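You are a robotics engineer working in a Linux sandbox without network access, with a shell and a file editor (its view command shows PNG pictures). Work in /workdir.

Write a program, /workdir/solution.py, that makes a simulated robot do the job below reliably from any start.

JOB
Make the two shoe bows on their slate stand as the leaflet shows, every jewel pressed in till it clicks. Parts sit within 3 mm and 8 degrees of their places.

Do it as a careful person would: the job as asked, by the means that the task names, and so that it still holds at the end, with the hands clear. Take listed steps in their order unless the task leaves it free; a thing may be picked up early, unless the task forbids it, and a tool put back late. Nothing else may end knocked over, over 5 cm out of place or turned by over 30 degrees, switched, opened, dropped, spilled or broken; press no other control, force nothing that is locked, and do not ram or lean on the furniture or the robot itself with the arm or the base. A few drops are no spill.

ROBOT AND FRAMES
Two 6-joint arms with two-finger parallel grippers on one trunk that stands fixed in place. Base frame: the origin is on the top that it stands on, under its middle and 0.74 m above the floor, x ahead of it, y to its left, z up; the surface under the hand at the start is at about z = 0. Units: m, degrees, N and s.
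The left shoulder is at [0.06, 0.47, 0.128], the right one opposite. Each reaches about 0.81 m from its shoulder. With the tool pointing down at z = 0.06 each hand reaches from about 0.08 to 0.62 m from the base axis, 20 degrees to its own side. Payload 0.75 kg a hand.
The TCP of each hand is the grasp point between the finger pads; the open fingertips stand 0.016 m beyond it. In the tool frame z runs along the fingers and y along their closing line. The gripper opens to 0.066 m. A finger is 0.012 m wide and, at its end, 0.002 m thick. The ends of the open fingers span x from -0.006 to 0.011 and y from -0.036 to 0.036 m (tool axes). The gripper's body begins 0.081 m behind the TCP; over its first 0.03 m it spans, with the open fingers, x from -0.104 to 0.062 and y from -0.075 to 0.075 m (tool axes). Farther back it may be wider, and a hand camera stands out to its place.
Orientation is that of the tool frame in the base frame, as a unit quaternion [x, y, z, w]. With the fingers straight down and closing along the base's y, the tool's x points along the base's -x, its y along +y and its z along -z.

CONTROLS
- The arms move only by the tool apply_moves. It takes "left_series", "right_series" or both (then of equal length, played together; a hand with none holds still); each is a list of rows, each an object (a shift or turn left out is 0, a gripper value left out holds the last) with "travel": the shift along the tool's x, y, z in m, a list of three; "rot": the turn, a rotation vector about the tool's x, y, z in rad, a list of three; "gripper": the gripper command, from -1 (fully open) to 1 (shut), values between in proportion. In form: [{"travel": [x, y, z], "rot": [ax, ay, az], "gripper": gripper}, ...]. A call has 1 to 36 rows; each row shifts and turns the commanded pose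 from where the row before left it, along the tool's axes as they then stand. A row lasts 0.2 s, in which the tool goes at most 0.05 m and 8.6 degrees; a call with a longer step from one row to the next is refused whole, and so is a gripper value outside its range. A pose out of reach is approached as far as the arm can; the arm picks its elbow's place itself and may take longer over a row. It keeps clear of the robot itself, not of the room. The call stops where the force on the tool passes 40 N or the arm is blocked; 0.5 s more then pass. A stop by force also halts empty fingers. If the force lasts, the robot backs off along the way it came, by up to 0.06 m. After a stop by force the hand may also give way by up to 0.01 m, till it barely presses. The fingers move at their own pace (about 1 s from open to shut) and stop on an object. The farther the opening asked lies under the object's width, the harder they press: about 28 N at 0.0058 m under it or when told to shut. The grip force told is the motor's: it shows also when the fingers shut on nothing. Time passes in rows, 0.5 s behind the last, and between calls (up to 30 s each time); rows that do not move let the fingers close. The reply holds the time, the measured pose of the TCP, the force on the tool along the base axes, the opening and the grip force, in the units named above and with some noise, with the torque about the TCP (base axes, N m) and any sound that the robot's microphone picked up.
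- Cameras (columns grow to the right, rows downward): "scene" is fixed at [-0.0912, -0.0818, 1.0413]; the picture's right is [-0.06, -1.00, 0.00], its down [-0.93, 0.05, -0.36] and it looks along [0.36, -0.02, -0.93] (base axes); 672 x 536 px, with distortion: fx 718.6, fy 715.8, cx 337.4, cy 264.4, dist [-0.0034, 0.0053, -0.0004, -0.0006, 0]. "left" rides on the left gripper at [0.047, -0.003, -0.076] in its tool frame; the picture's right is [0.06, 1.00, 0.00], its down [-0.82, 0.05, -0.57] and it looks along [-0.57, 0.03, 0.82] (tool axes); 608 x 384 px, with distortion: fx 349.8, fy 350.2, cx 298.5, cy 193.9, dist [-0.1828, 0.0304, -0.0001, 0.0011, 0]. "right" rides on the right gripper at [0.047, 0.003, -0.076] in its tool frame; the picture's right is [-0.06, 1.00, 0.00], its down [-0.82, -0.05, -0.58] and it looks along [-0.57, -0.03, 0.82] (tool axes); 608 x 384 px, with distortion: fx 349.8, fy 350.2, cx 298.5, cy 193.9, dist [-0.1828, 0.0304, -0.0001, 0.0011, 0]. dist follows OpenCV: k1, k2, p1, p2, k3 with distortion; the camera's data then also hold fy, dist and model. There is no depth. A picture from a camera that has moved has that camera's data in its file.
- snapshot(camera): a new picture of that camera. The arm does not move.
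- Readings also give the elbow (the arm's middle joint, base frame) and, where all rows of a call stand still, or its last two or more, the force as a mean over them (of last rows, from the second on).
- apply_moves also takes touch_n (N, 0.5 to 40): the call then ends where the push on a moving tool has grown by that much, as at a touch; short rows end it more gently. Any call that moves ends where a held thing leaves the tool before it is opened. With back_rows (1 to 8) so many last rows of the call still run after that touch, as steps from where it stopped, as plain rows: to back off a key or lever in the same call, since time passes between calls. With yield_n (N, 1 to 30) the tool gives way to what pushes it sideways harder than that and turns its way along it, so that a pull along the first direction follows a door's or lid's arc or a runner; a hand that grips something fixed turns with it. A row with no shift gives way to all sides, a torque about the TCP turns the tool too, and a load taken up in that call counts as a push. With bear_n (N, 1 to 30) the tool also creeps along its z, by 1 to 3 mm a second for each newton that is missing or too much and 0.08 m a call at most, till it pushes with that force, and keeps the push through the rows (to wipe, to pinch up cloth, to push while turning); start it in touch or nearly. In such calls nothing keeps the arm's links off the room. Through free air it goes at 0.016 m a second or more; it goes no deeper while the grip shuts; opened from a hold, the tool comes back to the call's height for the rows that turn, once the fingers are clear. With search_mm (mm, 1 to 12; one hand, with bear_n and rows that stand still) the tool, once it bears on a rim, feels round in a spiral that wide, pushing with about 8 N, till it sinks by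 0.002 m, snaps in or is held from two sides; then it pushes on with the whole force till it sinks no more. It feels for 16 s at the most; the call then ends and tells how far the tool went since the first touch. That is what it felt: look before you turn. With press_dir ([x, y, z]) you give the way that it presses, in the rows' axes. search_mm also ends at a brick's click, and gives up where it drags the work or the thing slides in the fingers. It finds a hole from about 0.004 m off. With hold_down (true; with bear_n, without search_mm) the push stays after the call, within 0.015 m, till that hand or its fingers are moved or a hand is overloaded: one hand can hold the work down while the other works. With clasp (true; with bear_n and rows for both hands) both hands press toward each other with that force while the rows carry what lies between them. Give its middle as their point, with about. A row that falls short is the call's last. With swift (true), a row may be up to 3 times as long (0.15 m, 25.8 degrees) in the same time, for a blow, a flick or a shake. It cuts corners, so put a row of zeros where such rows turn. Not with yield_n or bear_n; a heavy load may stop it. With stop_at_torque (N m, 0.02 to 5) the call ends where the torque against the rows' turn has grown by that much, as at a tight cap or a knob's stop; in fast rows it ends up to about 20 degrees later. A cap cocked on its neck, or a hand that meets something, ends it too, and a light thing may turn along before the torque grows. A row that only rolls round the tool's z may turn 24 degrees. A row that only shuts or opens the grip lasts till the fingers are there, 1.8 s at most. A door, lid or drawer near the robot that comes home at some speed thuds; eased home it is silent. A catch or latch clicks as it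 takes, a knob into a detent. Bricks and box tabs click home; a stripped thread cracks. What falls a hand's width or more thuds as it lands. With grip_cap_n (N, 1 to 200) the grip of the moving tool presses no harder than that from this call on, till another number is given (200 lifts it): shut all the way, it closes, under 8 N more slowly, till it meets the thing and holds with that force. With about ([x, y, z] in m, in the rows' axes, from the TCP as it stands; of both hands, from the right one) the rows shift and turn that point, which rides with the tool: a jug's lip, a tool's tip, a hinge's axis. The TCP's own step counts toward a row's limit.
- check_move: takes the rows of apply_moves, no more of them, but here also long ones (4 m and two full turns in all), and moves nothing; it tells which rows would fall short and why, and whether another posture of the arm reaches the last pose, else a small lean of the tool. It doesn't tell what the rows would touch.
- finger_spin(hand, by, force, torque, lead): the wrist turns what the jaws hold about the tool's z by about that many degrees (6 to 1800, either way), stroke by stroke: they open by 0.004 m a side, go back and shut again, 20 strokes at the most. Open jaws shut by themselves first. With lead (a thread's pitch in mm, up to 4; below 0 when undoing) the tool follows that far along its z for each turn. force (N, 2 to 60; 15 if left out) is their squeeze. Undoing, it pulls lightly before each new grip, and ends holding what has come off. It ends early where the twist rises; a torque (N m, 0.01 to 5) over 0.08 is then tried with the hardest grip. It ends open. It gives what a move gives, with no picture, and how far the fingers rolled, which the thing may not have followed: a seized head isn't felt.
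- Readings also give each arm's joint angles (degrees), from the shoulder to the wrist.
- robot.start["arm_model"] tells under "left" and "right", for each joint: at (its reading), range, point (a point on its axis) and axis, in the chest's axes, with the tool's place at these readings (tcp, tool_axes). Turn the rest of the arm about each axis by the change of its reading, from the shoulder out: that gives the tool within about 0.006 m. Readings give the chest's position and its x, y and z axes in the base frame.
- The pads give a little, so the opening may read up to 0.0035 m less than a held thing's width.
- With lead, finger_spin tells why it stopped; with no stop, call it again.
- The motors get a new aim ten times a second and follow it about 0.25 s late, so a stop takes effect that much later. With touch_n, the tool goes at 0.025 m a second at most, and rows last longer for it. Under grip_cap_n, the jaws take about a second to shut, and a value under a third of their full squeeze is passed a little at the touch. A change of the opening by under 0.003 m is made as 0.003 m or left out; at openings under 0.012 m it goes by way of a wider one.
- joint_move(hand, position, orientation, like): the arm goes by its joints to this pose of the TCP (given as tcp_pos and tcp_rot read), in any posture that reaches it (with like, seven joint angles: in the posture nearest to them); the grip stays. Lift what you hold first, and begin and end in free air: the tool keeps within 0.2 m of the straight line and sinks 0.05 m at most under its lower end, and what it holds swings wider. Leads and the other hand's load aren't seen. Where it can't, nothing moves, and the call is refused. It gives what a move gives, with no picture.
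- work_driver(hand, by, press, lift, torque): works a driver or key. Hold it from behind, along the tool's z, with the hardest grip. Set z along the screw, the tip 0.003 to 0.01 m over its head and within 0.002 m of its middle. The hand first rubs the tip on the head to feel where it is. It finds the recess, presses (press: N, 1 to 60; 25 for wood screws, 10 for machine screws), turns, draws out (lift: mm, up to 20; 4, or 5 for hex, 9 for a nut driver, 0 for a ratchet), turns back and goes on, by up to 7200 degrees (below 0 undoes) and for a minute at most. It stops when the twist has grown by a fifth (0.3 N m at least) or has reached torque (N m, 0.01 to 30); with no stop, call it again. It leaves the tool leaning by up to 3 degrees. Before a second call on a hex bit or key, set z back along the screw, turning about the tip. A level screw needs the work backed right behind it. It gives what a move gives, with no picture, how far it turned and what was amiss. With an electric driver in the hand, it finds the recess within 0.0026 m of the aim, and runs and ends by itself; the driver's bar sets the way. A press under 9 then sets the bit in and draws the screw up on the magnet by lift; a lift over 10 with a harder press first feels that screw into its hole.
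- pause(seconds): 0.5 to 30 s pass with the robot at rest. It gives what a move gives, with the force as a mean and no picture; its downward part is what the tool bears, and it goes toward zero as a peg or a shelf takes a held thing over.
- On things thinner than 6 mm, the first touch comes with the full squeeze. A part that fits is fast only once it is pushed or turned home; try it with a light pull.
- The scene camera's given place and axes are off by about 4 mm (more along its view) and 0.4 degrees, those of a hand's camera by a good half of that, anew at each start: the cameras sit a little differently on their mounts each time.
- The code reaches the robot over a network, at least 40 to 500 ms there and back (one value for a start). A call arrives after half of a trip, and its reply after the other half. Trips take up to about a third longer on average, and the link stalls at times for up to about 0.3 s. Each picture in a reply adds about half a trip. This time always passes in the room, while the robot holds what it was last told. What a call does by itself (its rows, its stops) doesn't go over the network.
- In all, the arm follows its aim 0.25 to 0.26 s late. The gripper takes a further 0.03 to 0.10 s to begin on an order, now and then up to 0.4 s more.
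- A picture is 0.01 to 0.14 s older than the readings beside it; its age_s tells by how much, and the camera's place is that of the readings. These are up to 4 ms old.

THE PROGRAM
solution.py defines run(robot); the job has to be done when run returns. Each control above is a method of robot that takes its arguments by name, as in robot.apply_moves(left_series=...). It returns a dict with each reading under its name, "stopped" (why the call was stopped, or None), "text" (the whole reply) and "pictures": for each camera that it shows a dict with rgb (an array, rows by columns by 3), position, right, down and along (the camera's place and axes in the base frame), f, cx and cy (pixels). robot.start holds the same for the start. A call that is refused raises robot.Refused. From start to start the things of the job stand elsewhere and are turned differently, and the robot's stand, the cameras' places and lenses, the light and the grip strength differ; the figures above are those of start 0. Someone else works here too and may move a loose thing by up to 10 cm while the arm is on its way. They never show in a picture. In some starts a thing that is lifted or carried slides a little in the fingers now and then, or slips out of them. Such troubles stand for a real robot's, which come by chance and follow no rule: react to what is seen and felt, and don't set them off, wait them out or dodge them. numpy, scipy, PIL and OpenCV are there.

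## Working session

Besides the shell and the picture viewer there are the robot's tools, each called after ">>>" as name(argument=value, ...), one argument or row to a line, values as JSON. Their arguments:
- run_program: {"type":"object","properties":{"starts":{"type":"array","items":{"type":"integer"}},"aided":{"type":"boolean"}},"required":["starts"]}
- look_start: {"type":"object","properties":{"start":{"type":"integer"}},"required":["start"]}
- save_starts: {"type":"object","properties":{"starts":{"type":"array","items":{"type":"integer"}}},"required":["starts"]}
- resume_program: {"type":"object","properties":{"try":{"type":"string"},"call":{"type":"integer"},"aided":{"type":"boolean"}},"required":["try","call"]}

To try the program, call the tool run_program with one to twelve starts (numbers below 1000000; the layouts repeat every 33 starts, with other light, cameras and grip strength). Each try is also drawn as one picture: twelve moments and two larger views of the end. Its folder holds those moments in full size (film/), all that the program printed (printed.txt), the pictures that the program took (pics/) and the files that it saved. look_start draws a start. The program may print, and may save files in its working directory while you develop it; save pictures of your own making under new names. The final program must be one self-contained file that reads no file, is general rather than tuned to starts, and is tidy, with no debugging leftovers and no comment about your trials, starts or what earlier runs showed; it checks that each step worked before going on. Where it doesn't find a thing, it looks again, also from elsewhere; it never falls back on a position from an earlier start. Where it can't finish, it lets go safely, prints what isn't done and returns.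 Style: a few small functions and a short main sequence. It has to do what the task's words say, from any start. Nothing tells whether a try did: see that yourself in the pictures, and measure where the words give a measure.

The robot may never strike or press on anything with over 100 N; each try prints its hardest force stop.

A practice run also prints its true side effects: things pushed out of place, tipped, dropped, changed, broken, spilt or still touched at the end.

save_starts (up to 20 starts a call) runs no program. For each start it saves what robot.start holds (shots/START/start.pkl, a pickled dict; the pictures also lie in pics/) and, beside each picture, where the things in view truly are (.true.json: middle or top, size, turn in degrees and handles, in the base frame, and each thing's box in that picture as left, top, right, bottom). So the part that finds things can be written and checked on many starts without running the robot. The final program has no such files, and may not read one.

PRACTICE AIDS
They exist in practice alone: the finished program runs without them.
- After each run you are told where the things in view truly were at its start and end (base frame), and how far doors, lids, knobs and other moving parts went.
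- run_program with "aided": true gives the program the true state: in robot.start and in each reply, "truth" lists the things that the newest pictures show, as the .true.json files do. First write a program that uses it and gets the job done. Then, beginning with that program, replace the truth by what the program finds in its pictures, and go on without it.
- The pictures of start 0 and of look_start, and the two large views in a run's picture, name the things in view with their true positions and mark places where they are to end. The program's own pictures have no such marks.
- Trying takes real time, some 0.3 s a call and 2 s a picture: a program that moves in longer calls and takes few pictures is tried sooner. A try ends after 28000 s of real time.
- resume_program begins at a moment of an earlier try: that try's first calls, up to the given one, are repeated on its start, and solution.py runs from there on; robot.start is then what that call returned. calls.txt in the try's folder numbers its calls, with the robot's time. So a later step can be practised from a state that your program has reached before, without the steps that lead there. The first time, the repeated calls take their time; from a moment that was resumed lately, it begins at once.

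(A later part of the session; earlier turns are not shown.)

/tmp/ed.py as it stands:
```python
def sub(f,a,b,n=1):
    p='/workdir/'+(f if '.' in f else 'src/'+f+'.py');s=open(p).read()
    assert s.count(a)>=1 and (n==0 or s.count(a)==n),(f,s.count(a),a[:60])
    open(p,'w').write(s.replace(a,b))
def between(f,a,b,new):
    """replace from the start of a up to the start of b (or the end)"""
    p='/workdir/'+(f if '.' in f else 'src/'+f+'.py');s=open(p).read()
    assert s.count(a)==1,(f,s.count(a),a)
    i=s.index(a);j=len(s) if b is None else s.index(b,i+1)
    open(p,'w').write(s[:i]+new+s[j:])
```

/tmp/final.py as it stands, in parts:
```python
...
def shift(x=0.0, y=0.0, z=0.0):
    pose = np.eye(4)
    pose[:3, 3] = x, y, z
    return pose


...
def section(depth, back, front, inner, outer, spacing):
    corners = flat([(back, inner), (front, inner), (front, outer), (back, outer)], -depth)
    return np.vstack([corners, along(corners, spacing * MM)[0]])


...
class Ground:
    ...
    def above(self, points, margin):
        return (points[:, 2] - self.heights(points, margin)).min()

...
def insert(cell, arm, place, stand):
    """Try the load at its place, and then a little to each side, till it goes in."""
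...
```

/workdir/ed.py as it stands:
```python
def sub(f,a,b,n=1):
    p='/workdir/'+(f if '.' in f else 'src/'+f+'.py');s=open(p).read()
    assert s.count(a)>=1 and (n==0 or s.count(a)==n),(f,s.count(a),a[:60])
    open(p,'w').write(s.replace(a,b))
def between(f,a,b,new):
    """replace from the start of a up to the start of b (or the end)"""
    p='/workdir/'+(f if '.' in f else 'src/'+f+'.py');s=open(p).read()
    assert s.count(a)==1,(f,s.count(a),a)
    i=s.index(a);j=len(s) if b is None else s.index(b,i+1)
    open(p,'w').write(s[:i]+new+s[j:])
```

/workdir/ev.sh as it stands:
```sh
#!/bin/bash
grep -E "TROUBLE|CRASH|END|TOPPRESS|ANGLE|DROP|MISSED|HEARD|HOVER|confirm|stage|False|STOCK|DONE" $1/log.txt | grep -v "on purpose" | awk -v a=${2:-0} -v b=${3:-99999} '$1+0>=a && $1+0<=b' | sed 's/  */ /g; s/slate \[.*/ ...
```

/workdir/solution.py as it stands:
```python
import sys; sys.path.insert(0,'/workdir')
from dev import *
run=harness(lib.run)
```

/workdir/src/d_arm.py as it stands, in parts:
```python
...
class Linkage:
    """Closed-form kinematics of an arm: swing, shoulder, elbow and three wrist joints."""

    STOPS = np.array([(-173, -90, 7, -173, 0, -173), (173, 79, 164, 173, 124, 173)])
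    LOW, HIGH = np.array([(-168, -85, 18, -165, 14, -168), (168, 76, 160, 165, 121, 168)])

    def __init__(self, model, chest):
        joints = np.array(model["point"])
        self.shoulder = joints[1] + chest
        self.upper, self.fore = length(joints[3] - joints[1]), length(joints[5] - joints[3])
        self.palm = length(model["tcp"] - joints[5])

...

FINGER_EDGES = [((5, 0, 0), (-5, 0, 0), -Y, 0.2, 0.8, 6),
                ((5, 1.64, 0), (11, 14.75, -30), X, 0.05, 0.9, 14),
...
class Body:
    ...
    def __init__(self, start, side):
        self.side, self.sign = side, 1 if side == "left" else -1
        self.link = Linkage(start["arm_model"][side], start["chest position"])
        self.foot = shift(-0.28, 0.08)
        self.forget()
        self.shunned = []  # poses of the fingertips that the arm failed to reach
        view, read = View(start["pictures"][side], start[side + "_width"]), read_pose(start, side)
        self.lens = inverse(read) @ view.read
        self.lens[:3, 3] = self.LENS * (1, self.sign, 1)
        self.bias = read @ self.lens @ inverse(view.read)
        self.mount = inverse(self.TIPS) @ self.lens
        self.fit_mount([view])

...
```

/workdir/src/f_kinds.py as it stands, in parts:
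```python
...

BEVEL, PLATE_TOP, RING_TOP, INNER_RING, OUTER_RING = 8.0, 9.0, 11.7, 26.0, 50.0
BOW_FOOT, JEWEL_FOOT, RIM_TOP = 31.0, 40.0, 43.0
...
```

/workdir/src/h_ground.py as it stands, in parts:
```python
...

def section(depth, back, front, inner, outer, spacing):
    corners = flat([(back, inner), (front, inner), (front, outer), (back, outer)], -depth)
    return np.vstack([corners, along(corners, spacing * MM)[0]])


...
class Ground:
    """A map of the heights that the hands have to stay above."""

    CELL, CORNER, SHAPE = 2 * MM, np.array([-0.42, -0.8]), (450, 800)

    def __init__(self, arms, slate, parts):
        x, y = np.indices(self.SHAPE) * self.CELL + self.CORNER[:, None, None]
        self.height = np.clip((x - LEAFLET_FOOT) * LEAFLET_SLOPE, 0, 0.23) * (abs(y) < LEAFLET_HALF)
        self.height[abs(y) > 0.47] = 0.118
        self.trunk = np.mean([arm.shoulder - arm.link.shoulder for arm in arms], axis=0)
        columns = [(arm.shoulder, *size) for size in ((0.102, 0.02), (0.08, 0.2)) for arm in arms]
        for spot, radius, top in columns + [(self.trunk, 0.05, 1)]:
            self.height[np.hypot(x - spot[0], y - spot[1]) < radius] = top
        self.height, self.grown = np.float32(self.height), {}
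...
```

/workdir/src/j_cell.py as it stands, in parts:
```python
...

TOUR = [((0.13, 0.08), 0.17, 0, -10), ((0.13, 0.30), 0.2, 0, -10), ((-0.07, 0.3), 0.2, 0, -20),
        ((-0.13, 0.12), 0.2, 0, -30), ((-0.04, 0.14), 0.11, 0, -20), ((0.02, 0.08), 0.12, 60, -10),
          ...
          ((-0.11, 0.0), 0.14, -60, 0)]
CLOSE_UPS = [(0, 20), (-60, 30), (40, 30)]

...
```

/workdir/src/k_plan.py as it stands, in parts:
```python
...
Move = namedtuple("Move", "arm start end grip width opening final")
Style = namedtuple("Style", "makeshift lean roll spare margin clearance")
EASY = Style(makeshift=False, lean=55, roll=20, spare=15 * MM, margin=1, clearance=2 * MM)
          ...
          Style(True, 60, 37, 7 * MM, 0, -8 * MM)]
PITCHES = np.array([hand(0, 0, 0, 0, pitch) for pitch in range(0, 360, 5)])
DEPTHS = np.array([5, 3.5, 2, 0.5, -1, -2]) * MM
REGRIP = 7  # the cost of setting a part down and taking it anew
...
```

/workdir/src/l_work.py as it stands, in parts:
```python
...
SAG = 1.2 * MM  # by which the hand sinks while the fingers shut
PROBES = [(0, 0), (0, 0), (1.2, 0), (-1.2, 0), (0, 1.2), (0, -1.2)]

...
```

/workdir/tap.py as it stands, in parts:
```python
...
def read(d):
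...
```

>>> run_program(
  starts=[43,76,40,51,49,50,53,52,55,56,59,61],
  aided=true,
)

```text
start 43: the program ran to its end; ended at 872 s after 504 calls; force stops 0; side effects: none; picture: runs/027_start43/film.png
truly, at the start (base frame, m): ribbon tail middle [0.088, 0.121, 0.005], turned -154.0 degrees; glitter bow middle [0.473, -0.428, 0.016], turned 149.0 degrees; ribbon tail middle [0.273, -0.299, 0.015], turned -179.0 degrees; glitter bow middle [0.371, 0.29, 0.016], turned 101.0 degrees; knot jewel middle [0.509, -0.066, 0.014], turned -90.0 degrees; knot jewel middle [0.419, -0.264, 0.018], turned -179.0 degrees; round jewel middle [0.363, -0.07, 0.018], turned -46.0 degrees; round jewel middle [0.467, 0.139, 0.018], turned 170.0 degrees; round jewel middle [0.39, -0.213, 0.018], turned -14.0 degrees; round jewel middle [0.45, -0.061, 0.018], turned -89.0 degrees; round jewel middle [0.423, -0.008, 0.018], turned 18.0 degrees; round jewel middle [0.37, -0.171, 0.018], turned -104.0 degrees; round jewel middle [0.452, 0.08, 0.018], turned 151.0 degrees; round jewel middle [0.37, 0.082, 0.018], turned -46.0 degrees; slate bow stand middle [0.283, -0.08, 0.028], turned -90.0 degrees; bow project board middle [0.345, -0.08, 0.005], turned -90.0 degrees
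truly, at the end (base frame, m): ribbon tail middle [0.278, 0.004, 0.027], turned -90.0 degrees; glitter bow middle [0.302, 0.004, 0.037], turned 91.0 degrees; ribbon tail middle [0.278, -0.162, 0.027], turned -90.0 degrees; glitter bow middle [0.302, -0.163, 0.037], turned 90.0 degrees; knot jewel middle [0.301, 0.004, 0.048], turned -90.0 degrees; knot jewel middle [0.302, -0.162, 0.048], turned -90.0 degrees; round jewel middle [0.302, -0.137, 0.048], turned -105.0 degrees; round jewel middle [0.301, 0.03, 0.048], turned -146.0 degrees; round jewel middle [0.302, -0.189, 0.048], turned -59.0 degrees; round jewel middle [0.302, -0.022, 0.048], turned -58.0 degrees; round jewel middle [0.302, -0.113, 0.048], turned 19.0 degrees; round jewel middle [0.302, -0.213, 0.048], turned -118.0 degrees; round jewel middle [0.303, -0.046, 0.048], turned -164.0 degrees; round jewel middle [0.301, 0.054, 0.048], turned -17.0 degrees; napkin middle [0.341, 0.511, 0.016], its own corners [[0.477, 0.509, 0.001], [0.377, 0.469, 0.002], [0.251, 0.572, 0.001], [0.357, 0.633, 0.001]], 31% lying open; slate bow stand middle [0.284, -0.08, 0.028], turned -90.0 degrees
Both bows stand on the slate, and every jewel has clicked home.

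start 76: the program ran to its end; ended at 1175 s after 663 calls; force stops 0; side effects: none; picture: runs/027_start76/film.png
truly, at the start (base frame, m): ribbon tail middle [0.088, 0.121, 0.005], turned -154.0 degrees; glitter bow middle [0.473, -0.428, 0.016], turned 149.0 degrees; ribbon tail middle [0.273, -0.299, 0.015], turned -179.0 degrees; glitter bow middle [0.371, 0.29, 0.016], turned 101.0 degrees; knot jewel middle [0.509, -0.066, 0.014], turned -90.0 degrees; knot jewel middle [0.419, -0.264, 0.018], turned -179.0 degrees; round jewel middle [0.363, -0.07, 0.018], turned -46.0 degrees; round jewel middle [0.467, 0.139, 0.018], turned 170.0 degrees; round jewel middle [0.39, -0.213, 0.018], turned -14.0 degrees; round jewel middle [0.45, -0.061, 0.018], turned -89.0 degrees; round jewel middle [0.423, -0.008, 0.018], turned 18.0 degrees; round jewel middle [0.37, -0.171, 0.018], turned -104.0 degrees; round jewel middle [0.452, 0.08, 0.018], turned 151.0 degrees; round jewel middle [0.37, 0.082, 0.018], turned -46.0 degrees; slate bow stand middle [0.283, -0.08, 0.028], turned -90.0 degrees; bow project board middle [0.345, -0.08, 0.005], turned -90.0 degrees
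truly, at the end (base frame, m): ribbon tail middle [0.278, 0.003, 0.027], turned -90.0 degrees; glitter bow middle [0.301, 0.003, 0.037], turned -90.0 degrees; ribbon tail middle [0.279, -0.162, 0.027], turned -90.0 degrees; glitter bow middle [0.302, -0.162, 0.037], turned 90.0 degrees; knot jewel middle [0.301, 0.003, 0.048], turned 91.0 degrees; knot jewel middle [0.302, -0.163, 0.048], turned -90.0 degrees; round jewel middle [0.302, -0.136, 0.048], turned -105.0 degrees; round jewel middle [0.301, 0.029, 0.048], turned -146.0 degrees; round jewel middle [0.302, -0.188, 0.048], turned -59.0 degrees; round jewel middle [0.301, -0.023, 0.048], turned -51.0 degrees; round jewel middle [0.302, -0.112, 0.048], turned 20.0 degrees; round jewel middle [0.302, -0.212, 0.048], turned -120.0 degrees; round jewel middle [0.301, -0.047, 0.048], turned -176.0 degrees; round jewel middle [0.301, 0.053, 0.048], turned -17.0 degrees; napkin middle [0.341, 0.511, 0.016], its own corners [[0.477, 0.509, 0.001], [0.377, 0.469, 0.002], [0.251, 0.572, 0.001], [0.357, 0.633, 0.001]], 31% lying open; slate bow stand middle [0.284, -0.08, 0.028], turned -90.0 degrees
Trouble: the right arm stopped in row 11 (right hand): the held thing left the tool; the commanded pose is now the measured one.
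Both bows stand on the slate, and every jewel has clicked home.

start 40: the program ran to its end; ended at 835 s after 492 calls; force stops 0; side effects: none; picture: runs/027_start40/film.png
truly, at the start (base frame, m): ribbon tail middle [0.24, 0.232, 0.015], turned -95.0 degrees; glitter bow middle [0.48, -0.363, 0.016], turned 146.0 degrees; ribbon tail middle [0.305, -0.327, 0.015], turned 76.0 degrees; glitter bow middle [0.365, 0.204, 0.016], turned -29.0 degrees; knot jewel middle [0.47, -0.075, 0.018], turned -90.0 degrees; knot jewel middle [0.506, -0.171, 0.011], turned 1.0 degrees; round jewel middle [0.366, 0.037, 0.018], turned -44.0 degrees; round jewel middle [0.474, -0.217, 0.018], turned -50.0 degrees; round jewel middle [0.365, -0.239, 0.018], turned -133.0 degrees; round jewel middle [0.47, 0.066, 0.018], turned -25.0 degrees; round jewel middle [0.401, -0.165, 0.018], turned 123.0 degrees; round jewel middle [0.39, -0.051, 0.018], turned 90.0 degrees; round jewel middle [0.421, -0.218, 0.018], turned 31.0 degrees; round jewel middle [0.378, -0.013, 0.018], turned -101.0 degrees; slate bow stand middle [0.283, -0.08, 0.028], turned -90.0 degrees; bow project board middle [0.345, -0.08, 0.005], turned -90.0 degrees
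truly, at the end (base frame, m): ribbon tail middle [0.278, 0.003, 0.027], turned -90.0 degrees; glitter bow middle [0.301, 0.003, 0.037], turned -90.0 degrees; ribbon tail middle [0.279, -0.162, 0.027], turned -90.0 degrees; glitter bow middle [0.302, -0.162, 0.037], turned -90.0 degrees; knot jewel middle [0.301, 0.003, 0.048], turned -90.0 degrees; knot jewel middle [0.302, -0.163, 0.048], turned 89.0 degrees; round jewel middle [0.301, -0.023, 0.048], turned 15.0 degrees; round jewel middle [0.302, -0.136, 0.048], turned -79.0 degrees; round jewel middle [0.302, -0.188, 0.048], turned -178.0 degrees; round jewel middle [0.301, 0.029, 0.048], turned -55.0 degrees; round jewel middle [0.302, -0.112, 0.048], turned 108.0 degrees; round jewel middle [0.301, -0.047, 0.048], turned 60.0 degrees; round jewel middle [0.302, -0.212, 0.048], turned 30.0 degrees; round jewel middle [0.301, 0.053, 0.048], turned -114.0 degrees; slate bow stand middle [0.284, -0.08, 0.028], turned -90.0 degrees; blue t-shirt middle [0.38, -0.695, 0.036], its own corners (two of the hem, then the upper outer ends) [[0.375, -0.616, 0.005], [0.383, -0.688, 0.005], [0.281, -0.744, 0.005], [0.456, -0.64, 0.005]], the middle of its top edge [0.357, -0.779, 0.009], 20% lying open
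Both bows stand on the slate, and every jewel has clicked home.

start 51: the program ran to its end; ended at 807 s after 495 calls; force stops 0; side effects: none; picture: runs/027_start51/film.png
truly, at the start (base frame, m): ribbon tail middle [0.239, 0.251, 0.015], turned 175.0 degrees; glitter bow middle [0.419, -0.378, 0.016], turned 4.0 degrees; ribbon tail middle [0.234, -0.424, 0.015], turned 44.0 degrees; glitter bow middle [0.434, 0.286, 0.016], turned 147.0 degrees; knot jewel middle [0.475, 0.1, 0.018], turned -94.0 degrees; knot jewel middle [0.42, -0.23, 0.018], turned -90.0 degrees; round jewel middle [0.379, -0.179, 0.018], turned 90.0 degrees; round jewel middle [0.42, 0.118, 0.018], turned 105.0 degrees; round jewel middle [0.395, -0.129, 0.018], turned 83.0 degrees; round jewel middle [0.46, -0.201, 0.018], turned -131.0 degrees; round jewel middle [0.437, -0.092, 0.018], turned 165.0 degrees; round jewel middle [0.384, -0.012, 0.018], turned -128.0 degrees; round jewel middle [0.481, -0.128, 0.018], turned -6.0 degrees; round jewel middle [0.511, -0.313, 0.008], turned 36.0 degrees; bow project board middle [0.345, -0.08, 0.005], turned -90.0 degrees; slate bow stand middle [0.283, -0.08, 0.028], turned -90.0 degrees
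truly, at the end (base frame, m): ribbon tail middle [0.278, 0.003, 0.027], turned -90.0 degrees; glitter bow middle [0.301, 0.003, 0.037], turned 92.0 degrees; ribbon tail middle [0.278, -0.163, 0.027], turned -89.0 degrees; glitter bow middle [0.302, -0.162, 0.037], turned -91.0 degrees; knot jewel middle [0.301, 0.003, 0.048], turned -89.0 degrees; knot jewel middle [0.301, -0.163, 0.048], turned -90.0 degrees; round jewel middle [0.302, -0.136, 0.048], turned 45.0 degrees; round jewel middle [0.3, 0.029, 0.048], turned 152.0 degrees; round jewel middle [0.302, -0.023, 0.048], turned 129.0 degrees; round jewel middle [0.301, -0.188, 0.048], turned -174.0 degrees; round jewel middle [0.302, -0.047, 0.048], turned 152.0 degrees; round jewel middle [0.299, 0.053, 0.048], turned 172.0 degrees; round jewel middle [0.303, -0.112, 0.048], turned -20.0 degrees; round jewel middle [0.301, -0.212, 0.048], turned -103.0 degrees; slate bow stand middle [0.283, -0.08, 0.028], turned -90.0 degrees; bow project board middle [0.345, -0.08, 0.005], turned -90.0 degrees
Both bows stand on the slate, and every jewel has clicked home.

start 49: the program ran to its end; ended at 1015 s after 580 calls; force stops 0; side effects: none; picture: runs/027_start49/film.png
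truly, at the start (base frame, m): ribbon tail middle [0.224, 0.29, 0.015], turned 81.0 degrees; glitter bow middle [0.463, -0.361, 0.016], turned -141.0 degrees; ribbon tail middle [0.219, -0.346, 0.015], turned -118.0 degrees; glitter bow middle [0.482, 0.306, 0.016], turned -89.0 degrees; knot jewel middle [0.461, 0.007, 0.018], turned -92.0 degrees; knot jewel middle [0.413, -0.143, 0.018], turned -11.0 degrees; round jewel middle [0.395, 0.126, 0.018], turned 77.0 degrees; round jewel middle [0.418, -0.08, 0.018], turned -10.0 degrees; round jewel middle [0.382, -0.076, 0.018], turned -161.0 degrees; round jewel middle [0.505, -0.226, 0.008], turned 36.0 degrees; round jewel middle [0.464, 0.084, 0.018], turned -172.0 degrees; round jewel middle [0.39, -0.001, 0.018], turned 90.0 degrees; round jewel middle [0.479, -0.181, 0.018], turned 14.0 degrees; round jewel middle [0.373, -0.176, 0.018], turned 93.0 degrees; slate bow stand middle [0.283, -0.03, 0.028], turned -90.0 degrees; bow project board middle [0.345, -0.03, 0.005], turned -90.0 degrees
truly, at the end (base frame, m): ribbon tail middle [0.278, 0.053, 0.027], turned -90.0 degrees; glitter bow middle [0.302, 0.053, 0.037], turned -89.0 degrees; ribbon tail middle [0.278, -0.113, 0.027], turned -89.0 degrees; glitter bow middle [0.301, -0.113, 0.037], turned -90.0 degrees; knot jewel middle [0.301, 0.053, 0.048], turned 90.0 degrees; knot jewel middle [0.302, -0.113, 0.048], turned 89.0 degrees; round jewel middle [0.301, 0.079, 0.048], turned 33.0 degrees; round jewel middle [0.301, -0.087, 0.048], turned -52.0 degrees; round jewel middle [0.302, 0.027, 0.048], turned -129.0 degrees; round jewel middle [0.301, -0.139, 0.048], turned 107.0 degrees; round jewel middle [0.301, 0.103, 0.048], turned -82.0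 degrees; round jewel middle [0.302, 0.003, 0.048], turned 89.0 degrees; round jewel middle [0.301, -0.163, 0.048], turned 13.0 degrees; round jewel middle [0.301, -0.063, 0.048], turned 78.0 degrees; napkin middle [0.34, 0.561, 0.016], its own corners [[0.476, 0.559, 0.001], [0.377, 0.52, 0.002], [0.25, 0.622, 0.001], [0.356, 0.683, 0.001]], 31% lying open; blue t-shirt middle [0.38, -0.645, 0.036], its own corners (two of the hem, then the upper outer ends) [[0.375, -0.566, 0.005], [0.383, -0.638, 0.005], [0.281, -0.694, 0.005], [0.456, -0.59, 0.005]], the middle of its top edge [0.357, -0.729, 0.009], 20% lying open
Both bows stand on the slate, and every jewel has clicked home.

start 50: the program ran to its end; ended at 883 s after 521 calls; force stops 0; side effects: none; picture: runs/027_start50/film.png
truly, at the start (base frame, m): ribbon tail middle [0.258, 0.253, 0.015], turned -160.0 degrees; glitter bow middle [0.429, -0.337, 0.016], turned 164.0 degrees; ribbon tail middle [0.188, -0.325, 0.012], turned -59.0 degrees; glitter bow middle [0.393, 0.248, 0.016], turned 58.0 degrees; knot jewel middle [0.41, 0.074, 0.018], turned -180.0 degrees; knot jewel middle [0.442, -0.179, 0.018], turned 128.0 degrees; round jewel middle [0.366, -0.008, 0.018], turned 140.0 degrees; round jewel middle [0.438, 0.134, 0.018], turned -163.0 degrees; round jewel middle [0.39, -0.109, 0.018], turned 90.0 degrees; round jewel middle [0.478, 0.032, 0.018], turned 56.0 degrees; round jewel middle [0.42, 0.016, 0.018], turned -4.0 degrees; round jewel middle [0.39, -0.051, 0.018], turned 90.0 degrees; round jewel middle [0.463, 0.101, 0.018], turned -84.0 degrees; round jewel middle [0.395, -0.237, 0.018], turned -134.0 degrees; slate bow stand middle [0.283, -0.08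, 0.028], turned -90.0 degrees; bow project board middle [0.345, -0.08, 0.005], turned -90.0 degrees
truly, at the end (base frame, m): ribbon tail middle [0.277, 0.003, 0.027], turned -90.0 degrees; glitter bow middle [0.301, 0.002, 0.037], turned -91.0 degrees; ribbon tail middle [0.278, -0.163, 0.027], turned -90.0 degrees; glitter bow middle [0.302, -0.163, 0.037], turned 91.0 degrees; knot jewel middle [0.301, 0.003, 0.048], turned 90.0 degrees; knot jewel middle [0.301, -0.163, 0.048], turned 90.0 degrees; round jewel middle [0.301, -0.137, 0.048], turned 84.0 degrees; round jewel middle [0.301, 0.028, 0.048], turned 105.0 degrees; round jewel middle [0.302, -0.189, 0.048], turned 31.0 degrees; round jewel middle [0.301, -0.024, 0.048], turned 11.0 degrees; round jewel middle [0.3, -0.048, 0.048], turned -18.0 degrees; round jewel middle [0.301, -0.113, 0.048], turned 61.0 degrees; round jewel middle [0.302, 0.052, 0.048], turned -143.0 degrees; round jewel middle [0.302, -0.213, 0.048], turned -149.0 degrees; napkin middle [0.34, 0.511, 0.016], its own corners [[0.476, 0.509, 0.001], [0.377, 0.47, 0.002], [0.25, 0.572, 0.001], [0.356, 0.633, 0.001]], 31% lying open; blue t-shirt middle [0.38, -0.695, 0.036], its own corners (two of the hem, then the upper outer ends) [[0.375, -0.616, 0.005], [0.383, -0.688, 0.005], [0.281, -0.744, 0.005], [0.456, -0.64, 0.005]], the middle of its top edge [0.357, -0.779, 0.009], 20% lying open
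Trouble: the blue bow is no longer where it was seen.
Both bows stand on the slate, and every jewel has clicked home.

start 53: the program ran to its end; ended at 1063 s after 569 calls; force stops 0; side effects: none; picture: runs/027_start53/film.png
truly, at the start (base frame, m): ribbon tail middle [0.187, 0.271, 0.011], turned 130.0 degrees; glitter bow middle [0.372, -0.275, 0.016], turned -43.0 degrees; ribbon tail middle [0.189, -0.266, 0.012], turned -75.0 degrees; glitter bow middle [0.345, 0.377, 0.016], turned -161.0 degrees; knot jewel middle [0.405, 0.141, 0.018], turned -87.0 degrees; knot jewel middle [0.461, -0.118, 0.018], turned -47.0 degrees; round jewel middle [0.368, -0.112, 0.018], turned -127.0 degrees; round jewel middle [0.413, -0.155, 0.018], turned 51.0 degrees; round jewel middle [0.395, 0.096, 0.018], turned -147.0 degrees; round jewel middle [0.428, -0.031, 0.018], turned -151.0 degrees; round jewel middle [0.462, 0.195, 0.018], turned -31.0 degrees; round jewel middle [0.39, 0.049, 0.018], turned 90.0 degrees; round jewel middle [0.505, 0.072, 0.009], turned 5.0 degrees; round jewel middle [0.5, -0.216, 0.008], turned -116.0 degrees; slate bow stand middle [0.283, 0.02, 0.028], turned -90.0 degrees; bow project board middle [0.345, 0.02, 0.005], turned -90.0 degrees
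truly, at the end (base frame, m): ribbon tail middle [0.277, 0.103, 0.027], turned -90.0 degrees; glitter bow middle [0.302, 0.102, 0.037], turned 90.0 degrees; ribbon tail middle [0.278, -0.063, 0.027], turned -89.0 degrees; glitter bow middle [0.302, -0.063, 0.037], turned 89.0 degrees; knot jewel middle [0.301, 0.103, 0.048], turned -89.0 degrees; knot jewel middle [0.301, -0.063, 0.048], turned -90.0 degrees; round jewel middle [0.302, -0.037, 0.048], turned 173.0 degrees; round jewel middle [0.301, -0.089, 0.048], turned 5.0 degrees; round jewel middle [0.302, 0.128, 0.048], turned 94.0 degrees; round jewel middle [0.302, 0.076, 0.048], turned -122.0 degrees; round jewel middle [0.301, 0.152, 0.048], turned -148.0 degrees; round jewel middle [0.302, -0.013, 0.048], turned 0.0 degrees; round jewel middle [0.302, 0.052, 0.048], turned -95.0 degrees; round jewel middle [0.301, -0.113, 0.048], turned 124.0 degrees; blue t-shirt middle [0.38, -0.595, 0.036], its own corners (two of the hem, then the upper outer ends) [[0.375, -0.516, 0.005], [0.383, -0.588, 0.005], [0.281, -0.644, 0.005], [0.456, -0.54, 0.005]], the middle of its top edge [0.357, -0.679, 0.009], 20% lying open; laundry tub middle [0.37, -0.592, 0.045], turned 0.0 degrees
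Trouble: the yellow jewel is no longer where it was seen.
Both bows stand on the slate, and every jewel has clicked home.

start 52: the program ran to its end; ended at 947 s after 488 calls; force stops 0; side effects: none; picture: runs/027_start52/film.png
truly, at the start (base frame, m): ribbon tail middle [0.197, 0.198, 0.012], turned 156.0 degrees; glitter bow middle [0.344, -0.408, 0.016], turned 109.0 degrees; ribbon tail middle [0.222, -0.335, 0.015], turned 48.0 degrees; glitter bow middle [0.466, 0.194, 0.016], turned 94.0 degrees; knot jewel middle [0.42, 0.07, 0.018], turned -90.0 degrees; knot jewel middle [0.468, -0.035, 0.018], turned -180.0 degrees; round jewel middle [0.399, 0.109, 0.018], turned 14.0 degrees; round jewel middle [0.484, 0.063, 0.018], turned 113.0 degrees; round jewel middle [0.4, -0.094, 0.018], turned 59.0 degrees; round jewel middle [0.47, -0.149, 0.018], turned -179.0 degrees; round jewel middle [0.429, 0.003, 0.018], turned -85.0 degrees; round jewel middle [0.384, 0.012, 0.018], turned -82.0 degrees; round jewel middle [0.467, -0.218, 0.018], turned -54.0 degrees; round jewel middle [0.517, -0.314, 0.008], turned 1.0 degrees; slate bow stand middle [0.283, -0.08, 0.028], turned -90.0 degrees; bow project board middle [0.345, -0.08, 0.005], turned -90.0 degrees
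truly, at the end (base frame, m): ribbon tail middle [0.278, 0.002, 0.027], turned -90.0 degrees; glitter bow middle [0.301, 0.002, 0.037], turned 91.0 degrees; ribbon tail middle [0.278, -0.163, 0.027], turned -90.0 degrees; glitter bow middle [0.301, -0.163, 0.037], turned 90.0 degrees; knot jewel middle [0.302, 0.003, 0.048], turned -90.0 degrees; knot jewel middle [0.302, -0.163, 0.048], turned 90.0 degrees; round jewel middle [0.301, 0.028, 0.048], turned -76.0 degrees; round jewel middle [0.301, -0.024, 0.048], turned 82.0 degrees; round jewel middle [0.301, -0.137, 0.048], turned 76.0 degrees; round jewel middle [0.301, -0.189, 0.048], turned -163.0 degrees; round jewel middle [0.302, -0.048, 0.048], turned -86.0 degrees; round jewel middle [0.301, 0.052, 0.048], turned 8.0 degrees; round jewel middle [0.301, -0.113, 0.048], turned -52.0 degrees; round jewel middle [0.301, -0.213, 0.048], turned -148.0 degrees; napkin middle [0.34, 0.511, 0.016], its own corners [[0.476, 0.509, 0.001], [0.377, 0.47, 0.002], [0.25, 0.572, 0.001], [0.356, 0.633, 0.001]], 31% lying open; blue t-shirt middle [0.38, -0.695, 0.036], its own corners (two of the hem, then the upper outer ends) [[0.375, -0.616, 0.005], [0.383, -0.688, 0.005], [0.281, -0.744, 0.005], [0.456, -0.64, 0.005]], the middle of its top edge [0.357, -0.779, 0.009], 20% lying open
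Both bows stand on the slate, and every jewel has clicked home.

start 55: the program ran to its end; ended at 1336 s after 631 calls; force stops 0; side effects: none; picture: runs/027_start55/film.png
truly, at the start (base frame, m): ribbon tail middle [0.244, 0.192, 0.015], turned -155.0 degrees; glitter bow middle [0.41, -0.432, 0.016], turned 61.0 degrees; ribbon tail middle [0.234, -0.317, 0.015], turned -129.0 degrees; glitter bow middle [0.383, 0.258, 0.016], turned 1.0 degrees; knot jewel middle [0.477, 0.063, 0.018], turned 101.0 degrees; knot jewel middle [0.482, 0.114, 0.018], turned -134.0 degrees; round jewel middle [0.394, 0.079, 0.018], turned -158.0 degrees; round jewel middle [0.468, -0.231, 0.018], turned -58.0 degrees; round jewel middle [0.363, -0.268, 0.018], turned 6.0 degrees; round jewel middle [0.478, -0.197, 0.018], turned -49.0 degrees; round jewel middle [0.479, -0.104, 0.018], turned 89.0 degrees; round jewel middle [0.39, -0.051, 0.018], turned 90.0 degrees; round jewel middle [0.506, -0.051, 0.01], turned 162.0 degrees; round jewel middle [0.378, -0.131, 0.018], turned 81.0 degrees; slate bow stand middle [0.283, -0.08, 0.028], turned -90.0 degrees; bow project board middle [0.345, -0.08, 0.005], turned -90.0 degrees
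truly, at the end (base frame, m): ribbon tail middle [0.278, 0.003, 0.027], turned -89.0 degrees; glitter bow middle [0.302, 0.003, 0.037], turned 89.0 degrees; ribbon tail middle [0.279, -0.163, 0.027], turned -89.0 degrees; glitter bow middle [0.302, -0.162, 0.037], turned -90.0 degrees; knot jewel middle [0.302, -0.163, 0.048], turned 90.0 degrees; knot jewel middle [0.302, 0.003, 0.048], turned -89.0 degrees; round jewel middle [0.302, 0.029, 0.048], turned -118.0 degrees; round jewel middle [0.302, -0.136, 0.048], turned 32.0 degrees; round jewel middle [0.302, -0.188, 0.048], turned 110.0 degrees; round jewel middle [0.302, -0.023, 0.048], turned -38.0 degrees; round jewel middle [0.303, -0.112, 0.048], turned 14.0 degrees; round jewel middle [0.301, -0.047, 0.048], turned 145.0 degrees; round jewel middle [0.303, 0.053, 0.048], turned 148.0 degrees; round jewel middle [0.302, -0.212, 0.048], turned 20.0 degrees; napkin middle [0.34, 0.511, 0.016], its own corners [[0.476, 0.509, 0.001], [0.377, 0.47, 0.002], [0.25, 0.572, 0.001], [0.356, 0.633, 0.001]], 31% lying open; blue t-shirt middle [0.38, -0.695, 0.036], its own corners (two of the hem, then the upper outer ends) [[0.375, -0.616, 0.005], [0.383, -0.688, 0.005], [0.281, -0.744, 0.005], [0.456, -0.64, 0.005]], the middle of its top edge [0.357, -0.779, 0.009], 20% lying open
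Trouble: the blue bow is no longer where it was seen.
Both bows stand on the slate, and every jewel has clicked home.

start 56: the program ran to its end; ended at 927 s after 538 calls; force stops 0; side effects: none; picture: runs/027_start56/film.png
truly, at the start (base frame, m): ribbon tail middle [0.2, 0.35, 0.014], turned -104.0 degrees; glitter bow middle [0.39, -0.314, 0.016], turned 114.0 degrees; ribbon tail middle [0.213, -0.283, 0.015], turned 34.0 degrees; glitter bow middle [0.471, 0.295, 0.016], turned 179.0 degrees; knot jewel middle [0.421, 0.125, 0.018], turned 15.0 degrees; knot jewel middle [0.433, 0.054, 0.018], turned 135.0 degrees; round jewel middle [0.378, -0.115, 0.018], turned -99.0 degrees; round jewel middle [0.401, -0.047, 0.018], turned 3.0 degrees; round jewel middle [0.353, 0.207, 0.018], turned -126.0 degrees; round jewel middle [0.477, -0.09, 0.018], turned -134.0 degrees; round jewel middle [0.444, 0.203, 0.018], turned 85.0 degrees; round jewel middle [0.39, -0.159, 0.018], turned 110.0 degrees; round jewel middle [0.442, -0.177, 0.018], turned 1.0 degrees; round jewel middle [0.505, -0.217, 0.009], turned 85.0 degrees; slate bow stand middle [0.283, 0.02, 0.028], turned -90.0 degrees; bow project board middle [0.345, 0.02, 0.005], turned -90.0 degrees
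truly, at the end (base frame, m): ribbon tail middle [0.277, 0.102, 0.027], turned -90.0 degrees; glitter bow middle [0.301, 0.102, 0.037], turned 90.0 degrees; ribbon tail middle [0.278, -0.063, 0.027], turned -90.0 degrees; glitter bow middle [0.302, -0.063, 0.037], turned 89.0 degrees; knot jewel middle [0.301, 0.103, 0.048], turned -90.0 degrees; knot jewel middle [0.301, -0.063, 0.048], turned 90.0 degrees; round jewel middle [0.301, -0.089, 0.048], turned 20.0 degrees; round jewel middle [0.301, 0.076, 0.048], turned 51.0 degrees; round jewel middle [0.301, 0.128, 0.048], turned -80.0 degrees; round jewel middle [0.302, -0.037, 0.048], turned -44.0 degrees; round jewel middle [0.3, 0.152, 0.048], turned 99.0 degrees; round jewel middle [0.301, 0.052, 0.048], turned 141.0 degrees; round jewel middle [0.303, -0.013, 0.048], turned 92.0 degrees; round jewel middle [0.301, -0.113, 0.048], turned 68.0 degrees; blue t-shirt middle [0.38, -0.595, 0.036], its own corners (two of the hem, then the upper outer ends) [[0.375, -0.516, 0.005], [0.383, -0.588, 0.005], [0.281, -0.644, 0.005], [0.456, -0.54, 0.005]], the middle of its top edge [0.357, -0.679, 0.009], 20% lying open; laundry tub middle [0.37, -0.592, 0.045], turned 0.0 degrees
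Trouble: the yellow jewel did not stay where it was set down.
Both bows stand on the slate, and every jewel has clicked home.

start 59: the program ran to its end; ended at 1390 s after 721 calls; force stops 0; side effects: none; picture: runs/027_start59/film.png
truly, at the start (base frame, m): ribbon tail middle [0.278, 0.278, 0.015], turned 55.0 degrees; glitter bow middle [0.38, -0.422, 0.016], turned -74.0 degrees; ribbon tail middle [0.192, -0.356, 0.012], turned -106.0 degrees; glitter bow middle [0.463, 0.218, 0.016], turned 81.0 degrees; knot jewel middle [0.481, 0.076, 0.018], turned -22.0 degrees; knot jewel middle [0.446, -0.23, 0.018], turned 165.0 degrees; round jewel middle [0.367, 0.032, 0.018], turned 74.0 degrees; round jewel middle [0.505, 0.018, 0.008], turned 169.0 degrees; round jewel middle [0.386, 0.085, 0.018], turned -145.0 degrees; round jewel middle [0.505, -0.237, 0.008], turned -39.0 degrees; round jewel middle [0.435, -0.034, 0.018], turned -158.0 degrees; round jewel middle [0.39, -0.051, 0.018], turned 90.0 degrees; round jewel middle [0.453, 0.12, 0.018], turned -138.0 degrees; round jewel middle [0.366, -0.219, 0.018], turned -108.0 degrees; slate bow stand middle [0.283, -0.08, 0.028], turned -90.0 degrees; bow project board middle [0.345, -0.08, 0.005], turned -90.0 degrees
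truly, at the end (base frame, m): ribbon tail middle [0.278, 0.003, 0.027], turned -89.0 degrees; glitter bow middle [0.302, 0.003, 0.037], turned -89.0 degrees; ribbon tail middle [0.278, -0.163, 0.027], turned -89.0 degrees; glitter bow middle [0.302, -0.162, 0.037], turned 90.0 degrees; knot jewel middle [0.301, 0.003, 0.048], turned -90.0 degrees; knot jewel middle [0.302, -0.163, 0.048], turned -90.0 degrees; round jewel middle [0.302, -0.136, 0.048], turned 119.0 degrees; round jewel middle [0.302, -0.188, 0.048], turned -104.0 degrees; round jewel middle [0.302, -0.023, 0.048], turned 124.0 degrees; round jewel middle [0.301, 0.029, 0.048], turned 105.0 degrees; round jewel middle [0.303, -0.047, 0.048], turned -145.0 degrees; round jewel middle [0.302, -0.112, 0.048], turned 165.0 degrees; round jewel middle [0.301, 0.053, 0.048], turned 160.0 degrees; round jewel middle [0.302, -0.212, 0.048], turned -34.0 degrees; napkin middle [0.34, 0.511, 0.016], its own corners [[0.476, 0.509, 0.001], [0.377, 0.47, 0.002], [0.25, 0.572, 0.001], [0.356, 0.633, 0.001]], 31% lying open; blue t-shirt middle [0.38, -0.695, 0.036], its own corners (two of the hem, then the upper outer ends) [[0.375, -0.616, 0.005], [0.383, -0.688, 0.005], [0.281, -0.744, 0.005], [0.456, -0.64, 0.005]], the middle of its top edge [0.357, -0.779, 0.009], 20% lying open
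Trouble: the knot jewel is no longer where it was seen.
Trouble: not to be seen: green jewel.
Both bows stand on the slate, and every jewel has clicked home.

start 61: the program ran to its end; ended at 1213 s after 591 calls; force stops 0; side effects: none; picture: runs/027_start61/film.png
truly, at the start (base frame, m): ribbon tail middle [0.189, 0.155, 0.011], turned 134.0 degrees; glitter bow middle [0.341, -0.415, 0.016], turned -76.0 degrees; ribbon tail middle [0.184, -0.321, 0.011], turned -94.0 degrees; glitter bow middle [0.446, 0.244, 0.016], turned -138.0 degrees; knot jewel middle [0.473, -0.05, 0.018], turned 90.0 degrees; knot jewel middle [0.482, -0.147, 0.018], turned -77.0 degrees; round jewel middle [0.39, 0.007, 0.018], turned 90.0 degrees; round jewel middle [0.506, 0.0, 0.009], turned -145.0 degrees; round jewel middle [0.374, 0.046, 0.018], turned -47.0 degrees; round jewel middle [0.461, 0.064, 0.018], turned -24.0 degrees; round jewel middle [0.426, 0.079, 0.018], turned -74.0 degrees; round jewel middle [0.39, -0.051, 0.018], turned 90.0 degrees; round jewel middle [0.447, -0.203, 0.018], turned -38.0 degrees; slate bow stand middle [0.283, -0.08, 0.028], turned -90.0 degrees; bow project board middle [0.345, -0.08, 0.005], turned -90.0 degrees; bow leaflet middle [0.61, -0.08, 0.133], turned -90.0 degrees
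truly, at the end (base frame, m): ribbon tail middle [0.278, 0.003, 0.027], turned -90.0 degrees; glitter bow middle [0.302, 0.004, 0.037], turned -89.0 degrees; ribbon tail middle [0.278, -0.163, 0.027], turned -89.0 degrees; glitter bow middle [0.302, -0.163, 0.037], turned 90.0 degrees; knot jewel middle [0.302, 0.003, 0.048], turned 90.0 degrees; knot jewel middle [0.302, -0.163, 0.048], turned -90.0 degrees; round jewel middle [0.302, -0.137, 0.048], turned 126.0 degrees; round jewel middle [0.303, -0.189, 0.048], turned 38.0 degrees; round jewel middle [0.302, -0.022, 0.048], turned -137.0 degrees; round jewel middle [0.301, 0.03, 0.048], turned -69.0 degrees; round jewel middle [0.3, 0.054, 0.048], turned -135.0 degrees; round jewel middle [0.303, -0.046, 0.048], turned 62.0 degrees; round jewel middle [0.302, -0.113, 0.048], turned -37.0 degrees; round jewel middle [0.303, -0.213, 0.048], turned -72.0 degrees; napkin middle [0.34, 0.511, 0.016], its own corners [[0.476, 0.509, 0.001], [0.377, 0.47, 0.002], [0.25, 0.572, 0.001], [0.356, 0.633, 0.001]], 31% lying open; slate bow stand middle [0.284, -0.08, 0.028], turned -90.0 degrees
Both bows stand on the slate, and every jewel has clicked home.
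```

```bash
cd /workdir; for d in runs/027_*; do echo "$d: $(grep ANGLE $d/log.txt | sed 's/  */ /g; s/T\[[^]]*\]//; s/ bow//; s/ANGLE //' | tr '\n' '|')"; done; for s in 76 59 56 55 61; do echo == $s; ./ev.sh runs/027_start$s | grep -v "DONE\|ANGLE\|confirm True"; done
```

```text
runs/027_start40: 489 blue -0.5  y-90 t0|491 red -0.4  y-90 t0|
runs/027_start43: 488 blue 0.4  y90 t0|490 red 1.8  y92 t0|503 red 0.7  y91 t0|
runs/027_start49: 576 blue 0.2  y-90 t0|579 red 0.9  y-89 t0|
runs/027_start50: 517 blue 0.4  y91 t0|520 red -0.8  y-91 t0|
runs/027_start51: 492 blue -1.1  y-91 t0|494 red 1.3  y92 t0|
runs/027_start52: 462 blue -1.9  y88 t0|474 blue 2.5  y93 t0|484 blue -0.2  y90 t0|487 red 0.7  y91 t0|
runs/027_start53: 565 blue -0.9  y89 t0|568 red 0.6  y90 t0|
runs/027_start55: 598 blue -0.4  y-90 t0|601 red 4.4  y94 t0|615 red 1.7  y92 t0|630 red -0.8  y89 t0|
runs/027_start56: 534 blue -1.2  y89 t0|537 red 0.2  y90 t0|
runs/027_start59: 705 blue 0.0  y90 t0|708 red 3.4  y-87 t0|720 red 1.4  y-89 t0|
runs/027_start61: 588 blue 0.2  y90 t0|590 red 0.8  y-89 t0|
runs/027_start76: 660 blue -0.1  y90 t0|662 red -0.1  y-90 t0|
== 76
 49 STOCK 40s missing [] 
 94 MOVE blue bow [87.9 370.2 9.9 y100.7 t0.9] left stage [-160.0 -39.1 0.0 y-60.0 t0.0] lean 10 -> 10 
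147 TROUBLE the right arm stopped in row 11 (right hand): the held thing left the tool; the commanded pose is now the measured one
215 STOCK 33s missing [] 
215 MOVE red bow [115.6 -81.9 10.2 y128.1 t0.5] right stage [-160.0 -139.1 0.0 y150.0 t0.0] lean 1 -> 0 
277 snap_in False snaps 0 entered 0.3
294 MOVE knot jewel [219.2 14.2 17.2 y90.0 t122.0] right stage [136.5 214.9 24.5 y-30.0 t95.0] lean 18 -> 45 
314 MOVE knot jewel [136.7 213.0 24.2 y148.7 t90.0] left stage [140.5 221.8 10.1 y-30.0 t10.0] lean 50 -> 30 
586 TOPPRESS 1
663 END real 2018s cpu 124s
== 59
 55 STOCK 33s missing [] 
112 MOVE blue bow [179.5 298.0 10.2 y81.5 t2.0] left stage [-160.0 -59.0 0.0 y-60.0 t0.0] lean 15 -> 15 
172 follow knot jewel False sc-1.17 d [0. 0. 0. 0. 0. 0.] [163.7 -149.7 10.0 y-15.0 t0.0] T[167 -52 18] y154 t0
172 TROUBLE the knot jewel is no longer where it was seen
246 STOCK 21s missing ['green jewel'] 
362 MOVE green jewel [222.5 97.3 16.0 y-177.8 t180.0] left stage [143.5 246.9 17.9 y-120.0 t100.0] lean 40 -> 40 
381 MOVE green jewel [144.6 248.0 16.9 y-25.0 t90.0] right stage [-160.5 -59.0 0.0 y180.0 t5.0] lean 45 -> 40 
427 TROUBLE not to be seen: green jewel
495 STOCK 18s missing [] 
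495 MOVE green jewel [220.5 -157.3 15.4 y-159.0 t167.8] right stage [140.0 -19.0 26.0 y-165.0 t180.0] lean 17 -> 5 
513 MOVE green jewel [139.0 -19.2 26.0 y83.8 t180.0] left stage [143.5 246.9 17.9 y-120.0 t100.0] lean 50 -> 30 
532 MOVE green jewel [141.1 251.1 16.9 y-21.5 t90.0] left stage [140.7 241.6 10.1 y45.0 t10.0] lean 41 -> 40 
709 HOVER left [16.2 132.7 70.3 y90.1 t179.7]
721 END real 2217s cpu 130s
== 56
 49 STOCK 38s missing [] 
399 MOVE yellow jewel [215.0 -236.9 9.4 y-93.2 t90.0] right stage [-153.0 -159.6 9.4 y-64.8 t90.0] lean 7 -> 5 
418 MOVE yellow jewel [-151.7 -159.5 9.4 y88.2 t90.0] right stage [-159.8 -158.7 0.1 y75.0 t10.0] lean 50 -> 30 
436 TROUBLE the yellow jewel did not stay where it was set down
497 STOCK 1s missing [] 
538 END real 1619s cpu 77s
== 55
 49 STOCK 18s missing [] 
 91 MOVE blue bow [99.7 337.9 10.3 y0.5 t1.7] left stage [-160.0 204.1 0.0 y-60.0 t0.0] lean 2 -> 0 
 93 follow blue bow False sh0.02/5 d [0. 0. 0. 0. 0. 0.] [99.7 337.9 10.3 y0.5 t1.7] T[ 35 301 16] y3 t0
 93 TROUBLE the blue bow is no longer where it was seen
160 STOCK 14s missing [] 
179 MOVE blue bow [36.2 301.1 9.8 y2.9 t0.8] left stage [-160.0 -35.9 0.0 y-120.0 t0.0] lean 16 -> 15 
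220 MOVE knot jewel [194.7 143.3 10.0 y101.0 t0.0] left stage [-160.0 -35.9 0.0 y-120.0 t0.0] lean 15 -> 15 
524 MOVE yellow jewel [217.1 29.3 13.8 y-173.0 t127.4] right stage [140.0 -22.9 20.3 y-90.0 t100.0] lean 18 -> 45 
542 MOVE yellow jewel [138.2 -26.9 19.4 y173.8 t90.0] left stage [-159.8 203.1 0.1 y-75.0 t10.0] lean 50 -> 30 
602 HOVER left [15.3 132.3 70.0 y89.8 t179.9]
616 HOVER left [19.5 134.2 69.7 y90.1 t179.8]
631 END real 2029s cpu 80s
== 61
 55 STOCK 45s missing [] 
104 MOVE blue bow [163.0 323.8 10.2 y42.1 t0.8] left stage [-160.0 -41.3 0.0 y-60.0 t0.0] lean 10 -> 10 
330 MOVE green jewel [223.3 80.7 16.0 y115.4 t180.0] right stage [140.0 71.8 17.9 y-90.0 t100.0] lean 35 -> 45 
352 MOVE green jewel [138.2 67.4 16.9 y-8.1 t90.0] left stage [139.3 -20.1 10.2 y-60.0 t15.0] lean 35 -> 40 
481 TOPPRESS 1
517 MOVE yellow jewel [212.2 -238.6 9.4 y86.9 t90.0] right stage [140.0 -14.3 19.4 y25.2 t90.0] lean 7 -> 5 
539 MOVE yellow jewel [140.2 -14.7 19.4 y1.5 t90.0] right stage [-159.8 -40.4 0.1 y75.0 t10.0] lean 50 -> 30 
591 END real 1928s cpu 89s
```

```bash
cd /workdir && cat > /tmp/e3.py <<'E'
import sys; sys.path.insert(0,'/workdir')
from ed import *
sub('d_arm','''        self.foot = shift(-0.28, 0.08)
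''','''        self.foot = shift(-0.28, 0.08)  # a guess, to aim the first look for the slate
''')
sub('d_arm','''    STOPS = np.array(''','''    # The joints' stops, and the narrower ranges that plans keep to.
    STOPS = np.array(''')
sub('d_arm','''FINGER_EDGES = [''','''# A finger's edges as its camera sees them (ends, outward side, stretch used, number of points),
# and the corners of what it hides.
FINGER_EDGES = [''')
sub('h_ground','''def section(depth, back, front, inner, outer, spacing):
''','''def section(depth, back, front, inner, outer, spacing):
    """Points round a cut through the hand, this far behind the fingertips."""
''')
sub('h_ground','''    """A map of the heights that the hands have to stay above."""
''','''    """A map of the heights that the hands have to stay above.

    It holds the leaning leaflet, the clutter to both sides, the robot, the stage and the parts.
    """
''')
sub('j_cell','''TOUR = [''','''# Where the left hand looks (the right one mirrors it): target, distance, yaw and pitch.
TOUR = [''')
sub('j_cell','''CLOSE_UPS = [(0, 20), (-60, 30), (40, 30)]''','''CLOSE_UPS = [(0, 20), (-60, 30), (40, 30)]  # yaw and pitch''')
sub('k_plan','''Style = namedtuple(''','''
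# What a grip may be like, from the roomiest style to the tightest.
Style = namedtuple(''')
sub('k_plan','''PITCHES = np.array(''','''
PITCHES = np.array(''')
sub('k_plan','''DEPTHS = np.array([5, 3.5, 2, 0.5, -1, -2]) * MM''','''DEPTHS = np.array([5, 3.5, 2, 0.5, -1, -2]) * MM  # of the fingertips beyond a grip's spot''')
sub('l_work','''(0, 1.2), (0, -1.2)]''','''(0, 1.2), (0, -1.2)]  # mm off a place''')
sub('f_kinds','''BEVEL, PLATE_TOP,''','''# The parts' measures, and the heights at which they sit on the slate, in millimetres.
BEVEL, PLATE_TOP,''')
E
python3 /tmp/e3.py; grep -n "DEPTHS\[depth\]\|def grip_pose" -A1 src/k_plan.py | head; sed -n 1,16p src/k_plan.py; ./build.sh && python3 lint.py solution.py 1; grep -n -i "start \|trial\|earlier\|debug\|truth\|open(\|pickle\|TODO" solution.py | head -30
```

```text
16:def grip_pose(kind, grip, pitch, depth):
17:    return kind.grips[grip].frame @ PITCHES[pitch] @ shift(z=DEPTHS[depth])
18-
# ------------------------------------------------------- choosing how to grip

Move = namedtuple("Move", "arm start end grip width opening final")

# What a grip may be like, from the roomiest style to the tightest.
Style = namedtuple("Style", "makeshift lean roll spare margin clearance")
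EASY = Style(makeshift=False, lean=55, roll=20, spare=15 * MM, margin=1, clearance=2 * MM)
STYLES = [EASY, EASY._replace(makeshift=True), Style(True, 60, 30, 7 * MM, 0, MM),
          Style(True, 60, 37, 7 * MM, 0, -8 * MM)]

PITCHES = np.array([hand(0, 0, 0, 0, pitch) for pitch in range(0, 360, 5)])
DEPTHS = np.array([5, 3.5, 2, 0.5, -1, -2]) * MM  # of the fingertips beyond a grip's spot
REGRIP = 7  # the cost of setting a part down and taking it anew


def grip_pose(kind, grip, pitch, depth):
unused []
unused args slate_outline ['view']
unused args finger_outline ['eye']
unused args outline ['view']
unused args way ['self']
2048 lines; 0 over 100
506:                           reaches, view.tips[:3, 3]) for start in flat(starts))
608:        for start in range(0, len(aims), 36):
609:            rows = [self.row(aim, width) for aim in aims[start:start + 36]]
668:            self.send(self.through([start - levers @ push / self.STIFFNESS]), give=0.1)
678:        return [start + play + turns * part for part in (0.1, 0.4, 1, 1)]
1437:Move = namedtuple("Move", "arm start end grip width opening final")
1563:        start = Stance(arms, kind, part.pose, ground, style)
```

```bash
cd /workdir && cp solution.py sol_028.py && python3 -c "import ast;ast.parse(open('solution.py').read());import solution;print(solution.run)" && md5sum solution.py
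```

```text
<function run at 0x7f8af2901a80>
73d7a86f6368250bd157a3a6d647c79c  solution.py
```

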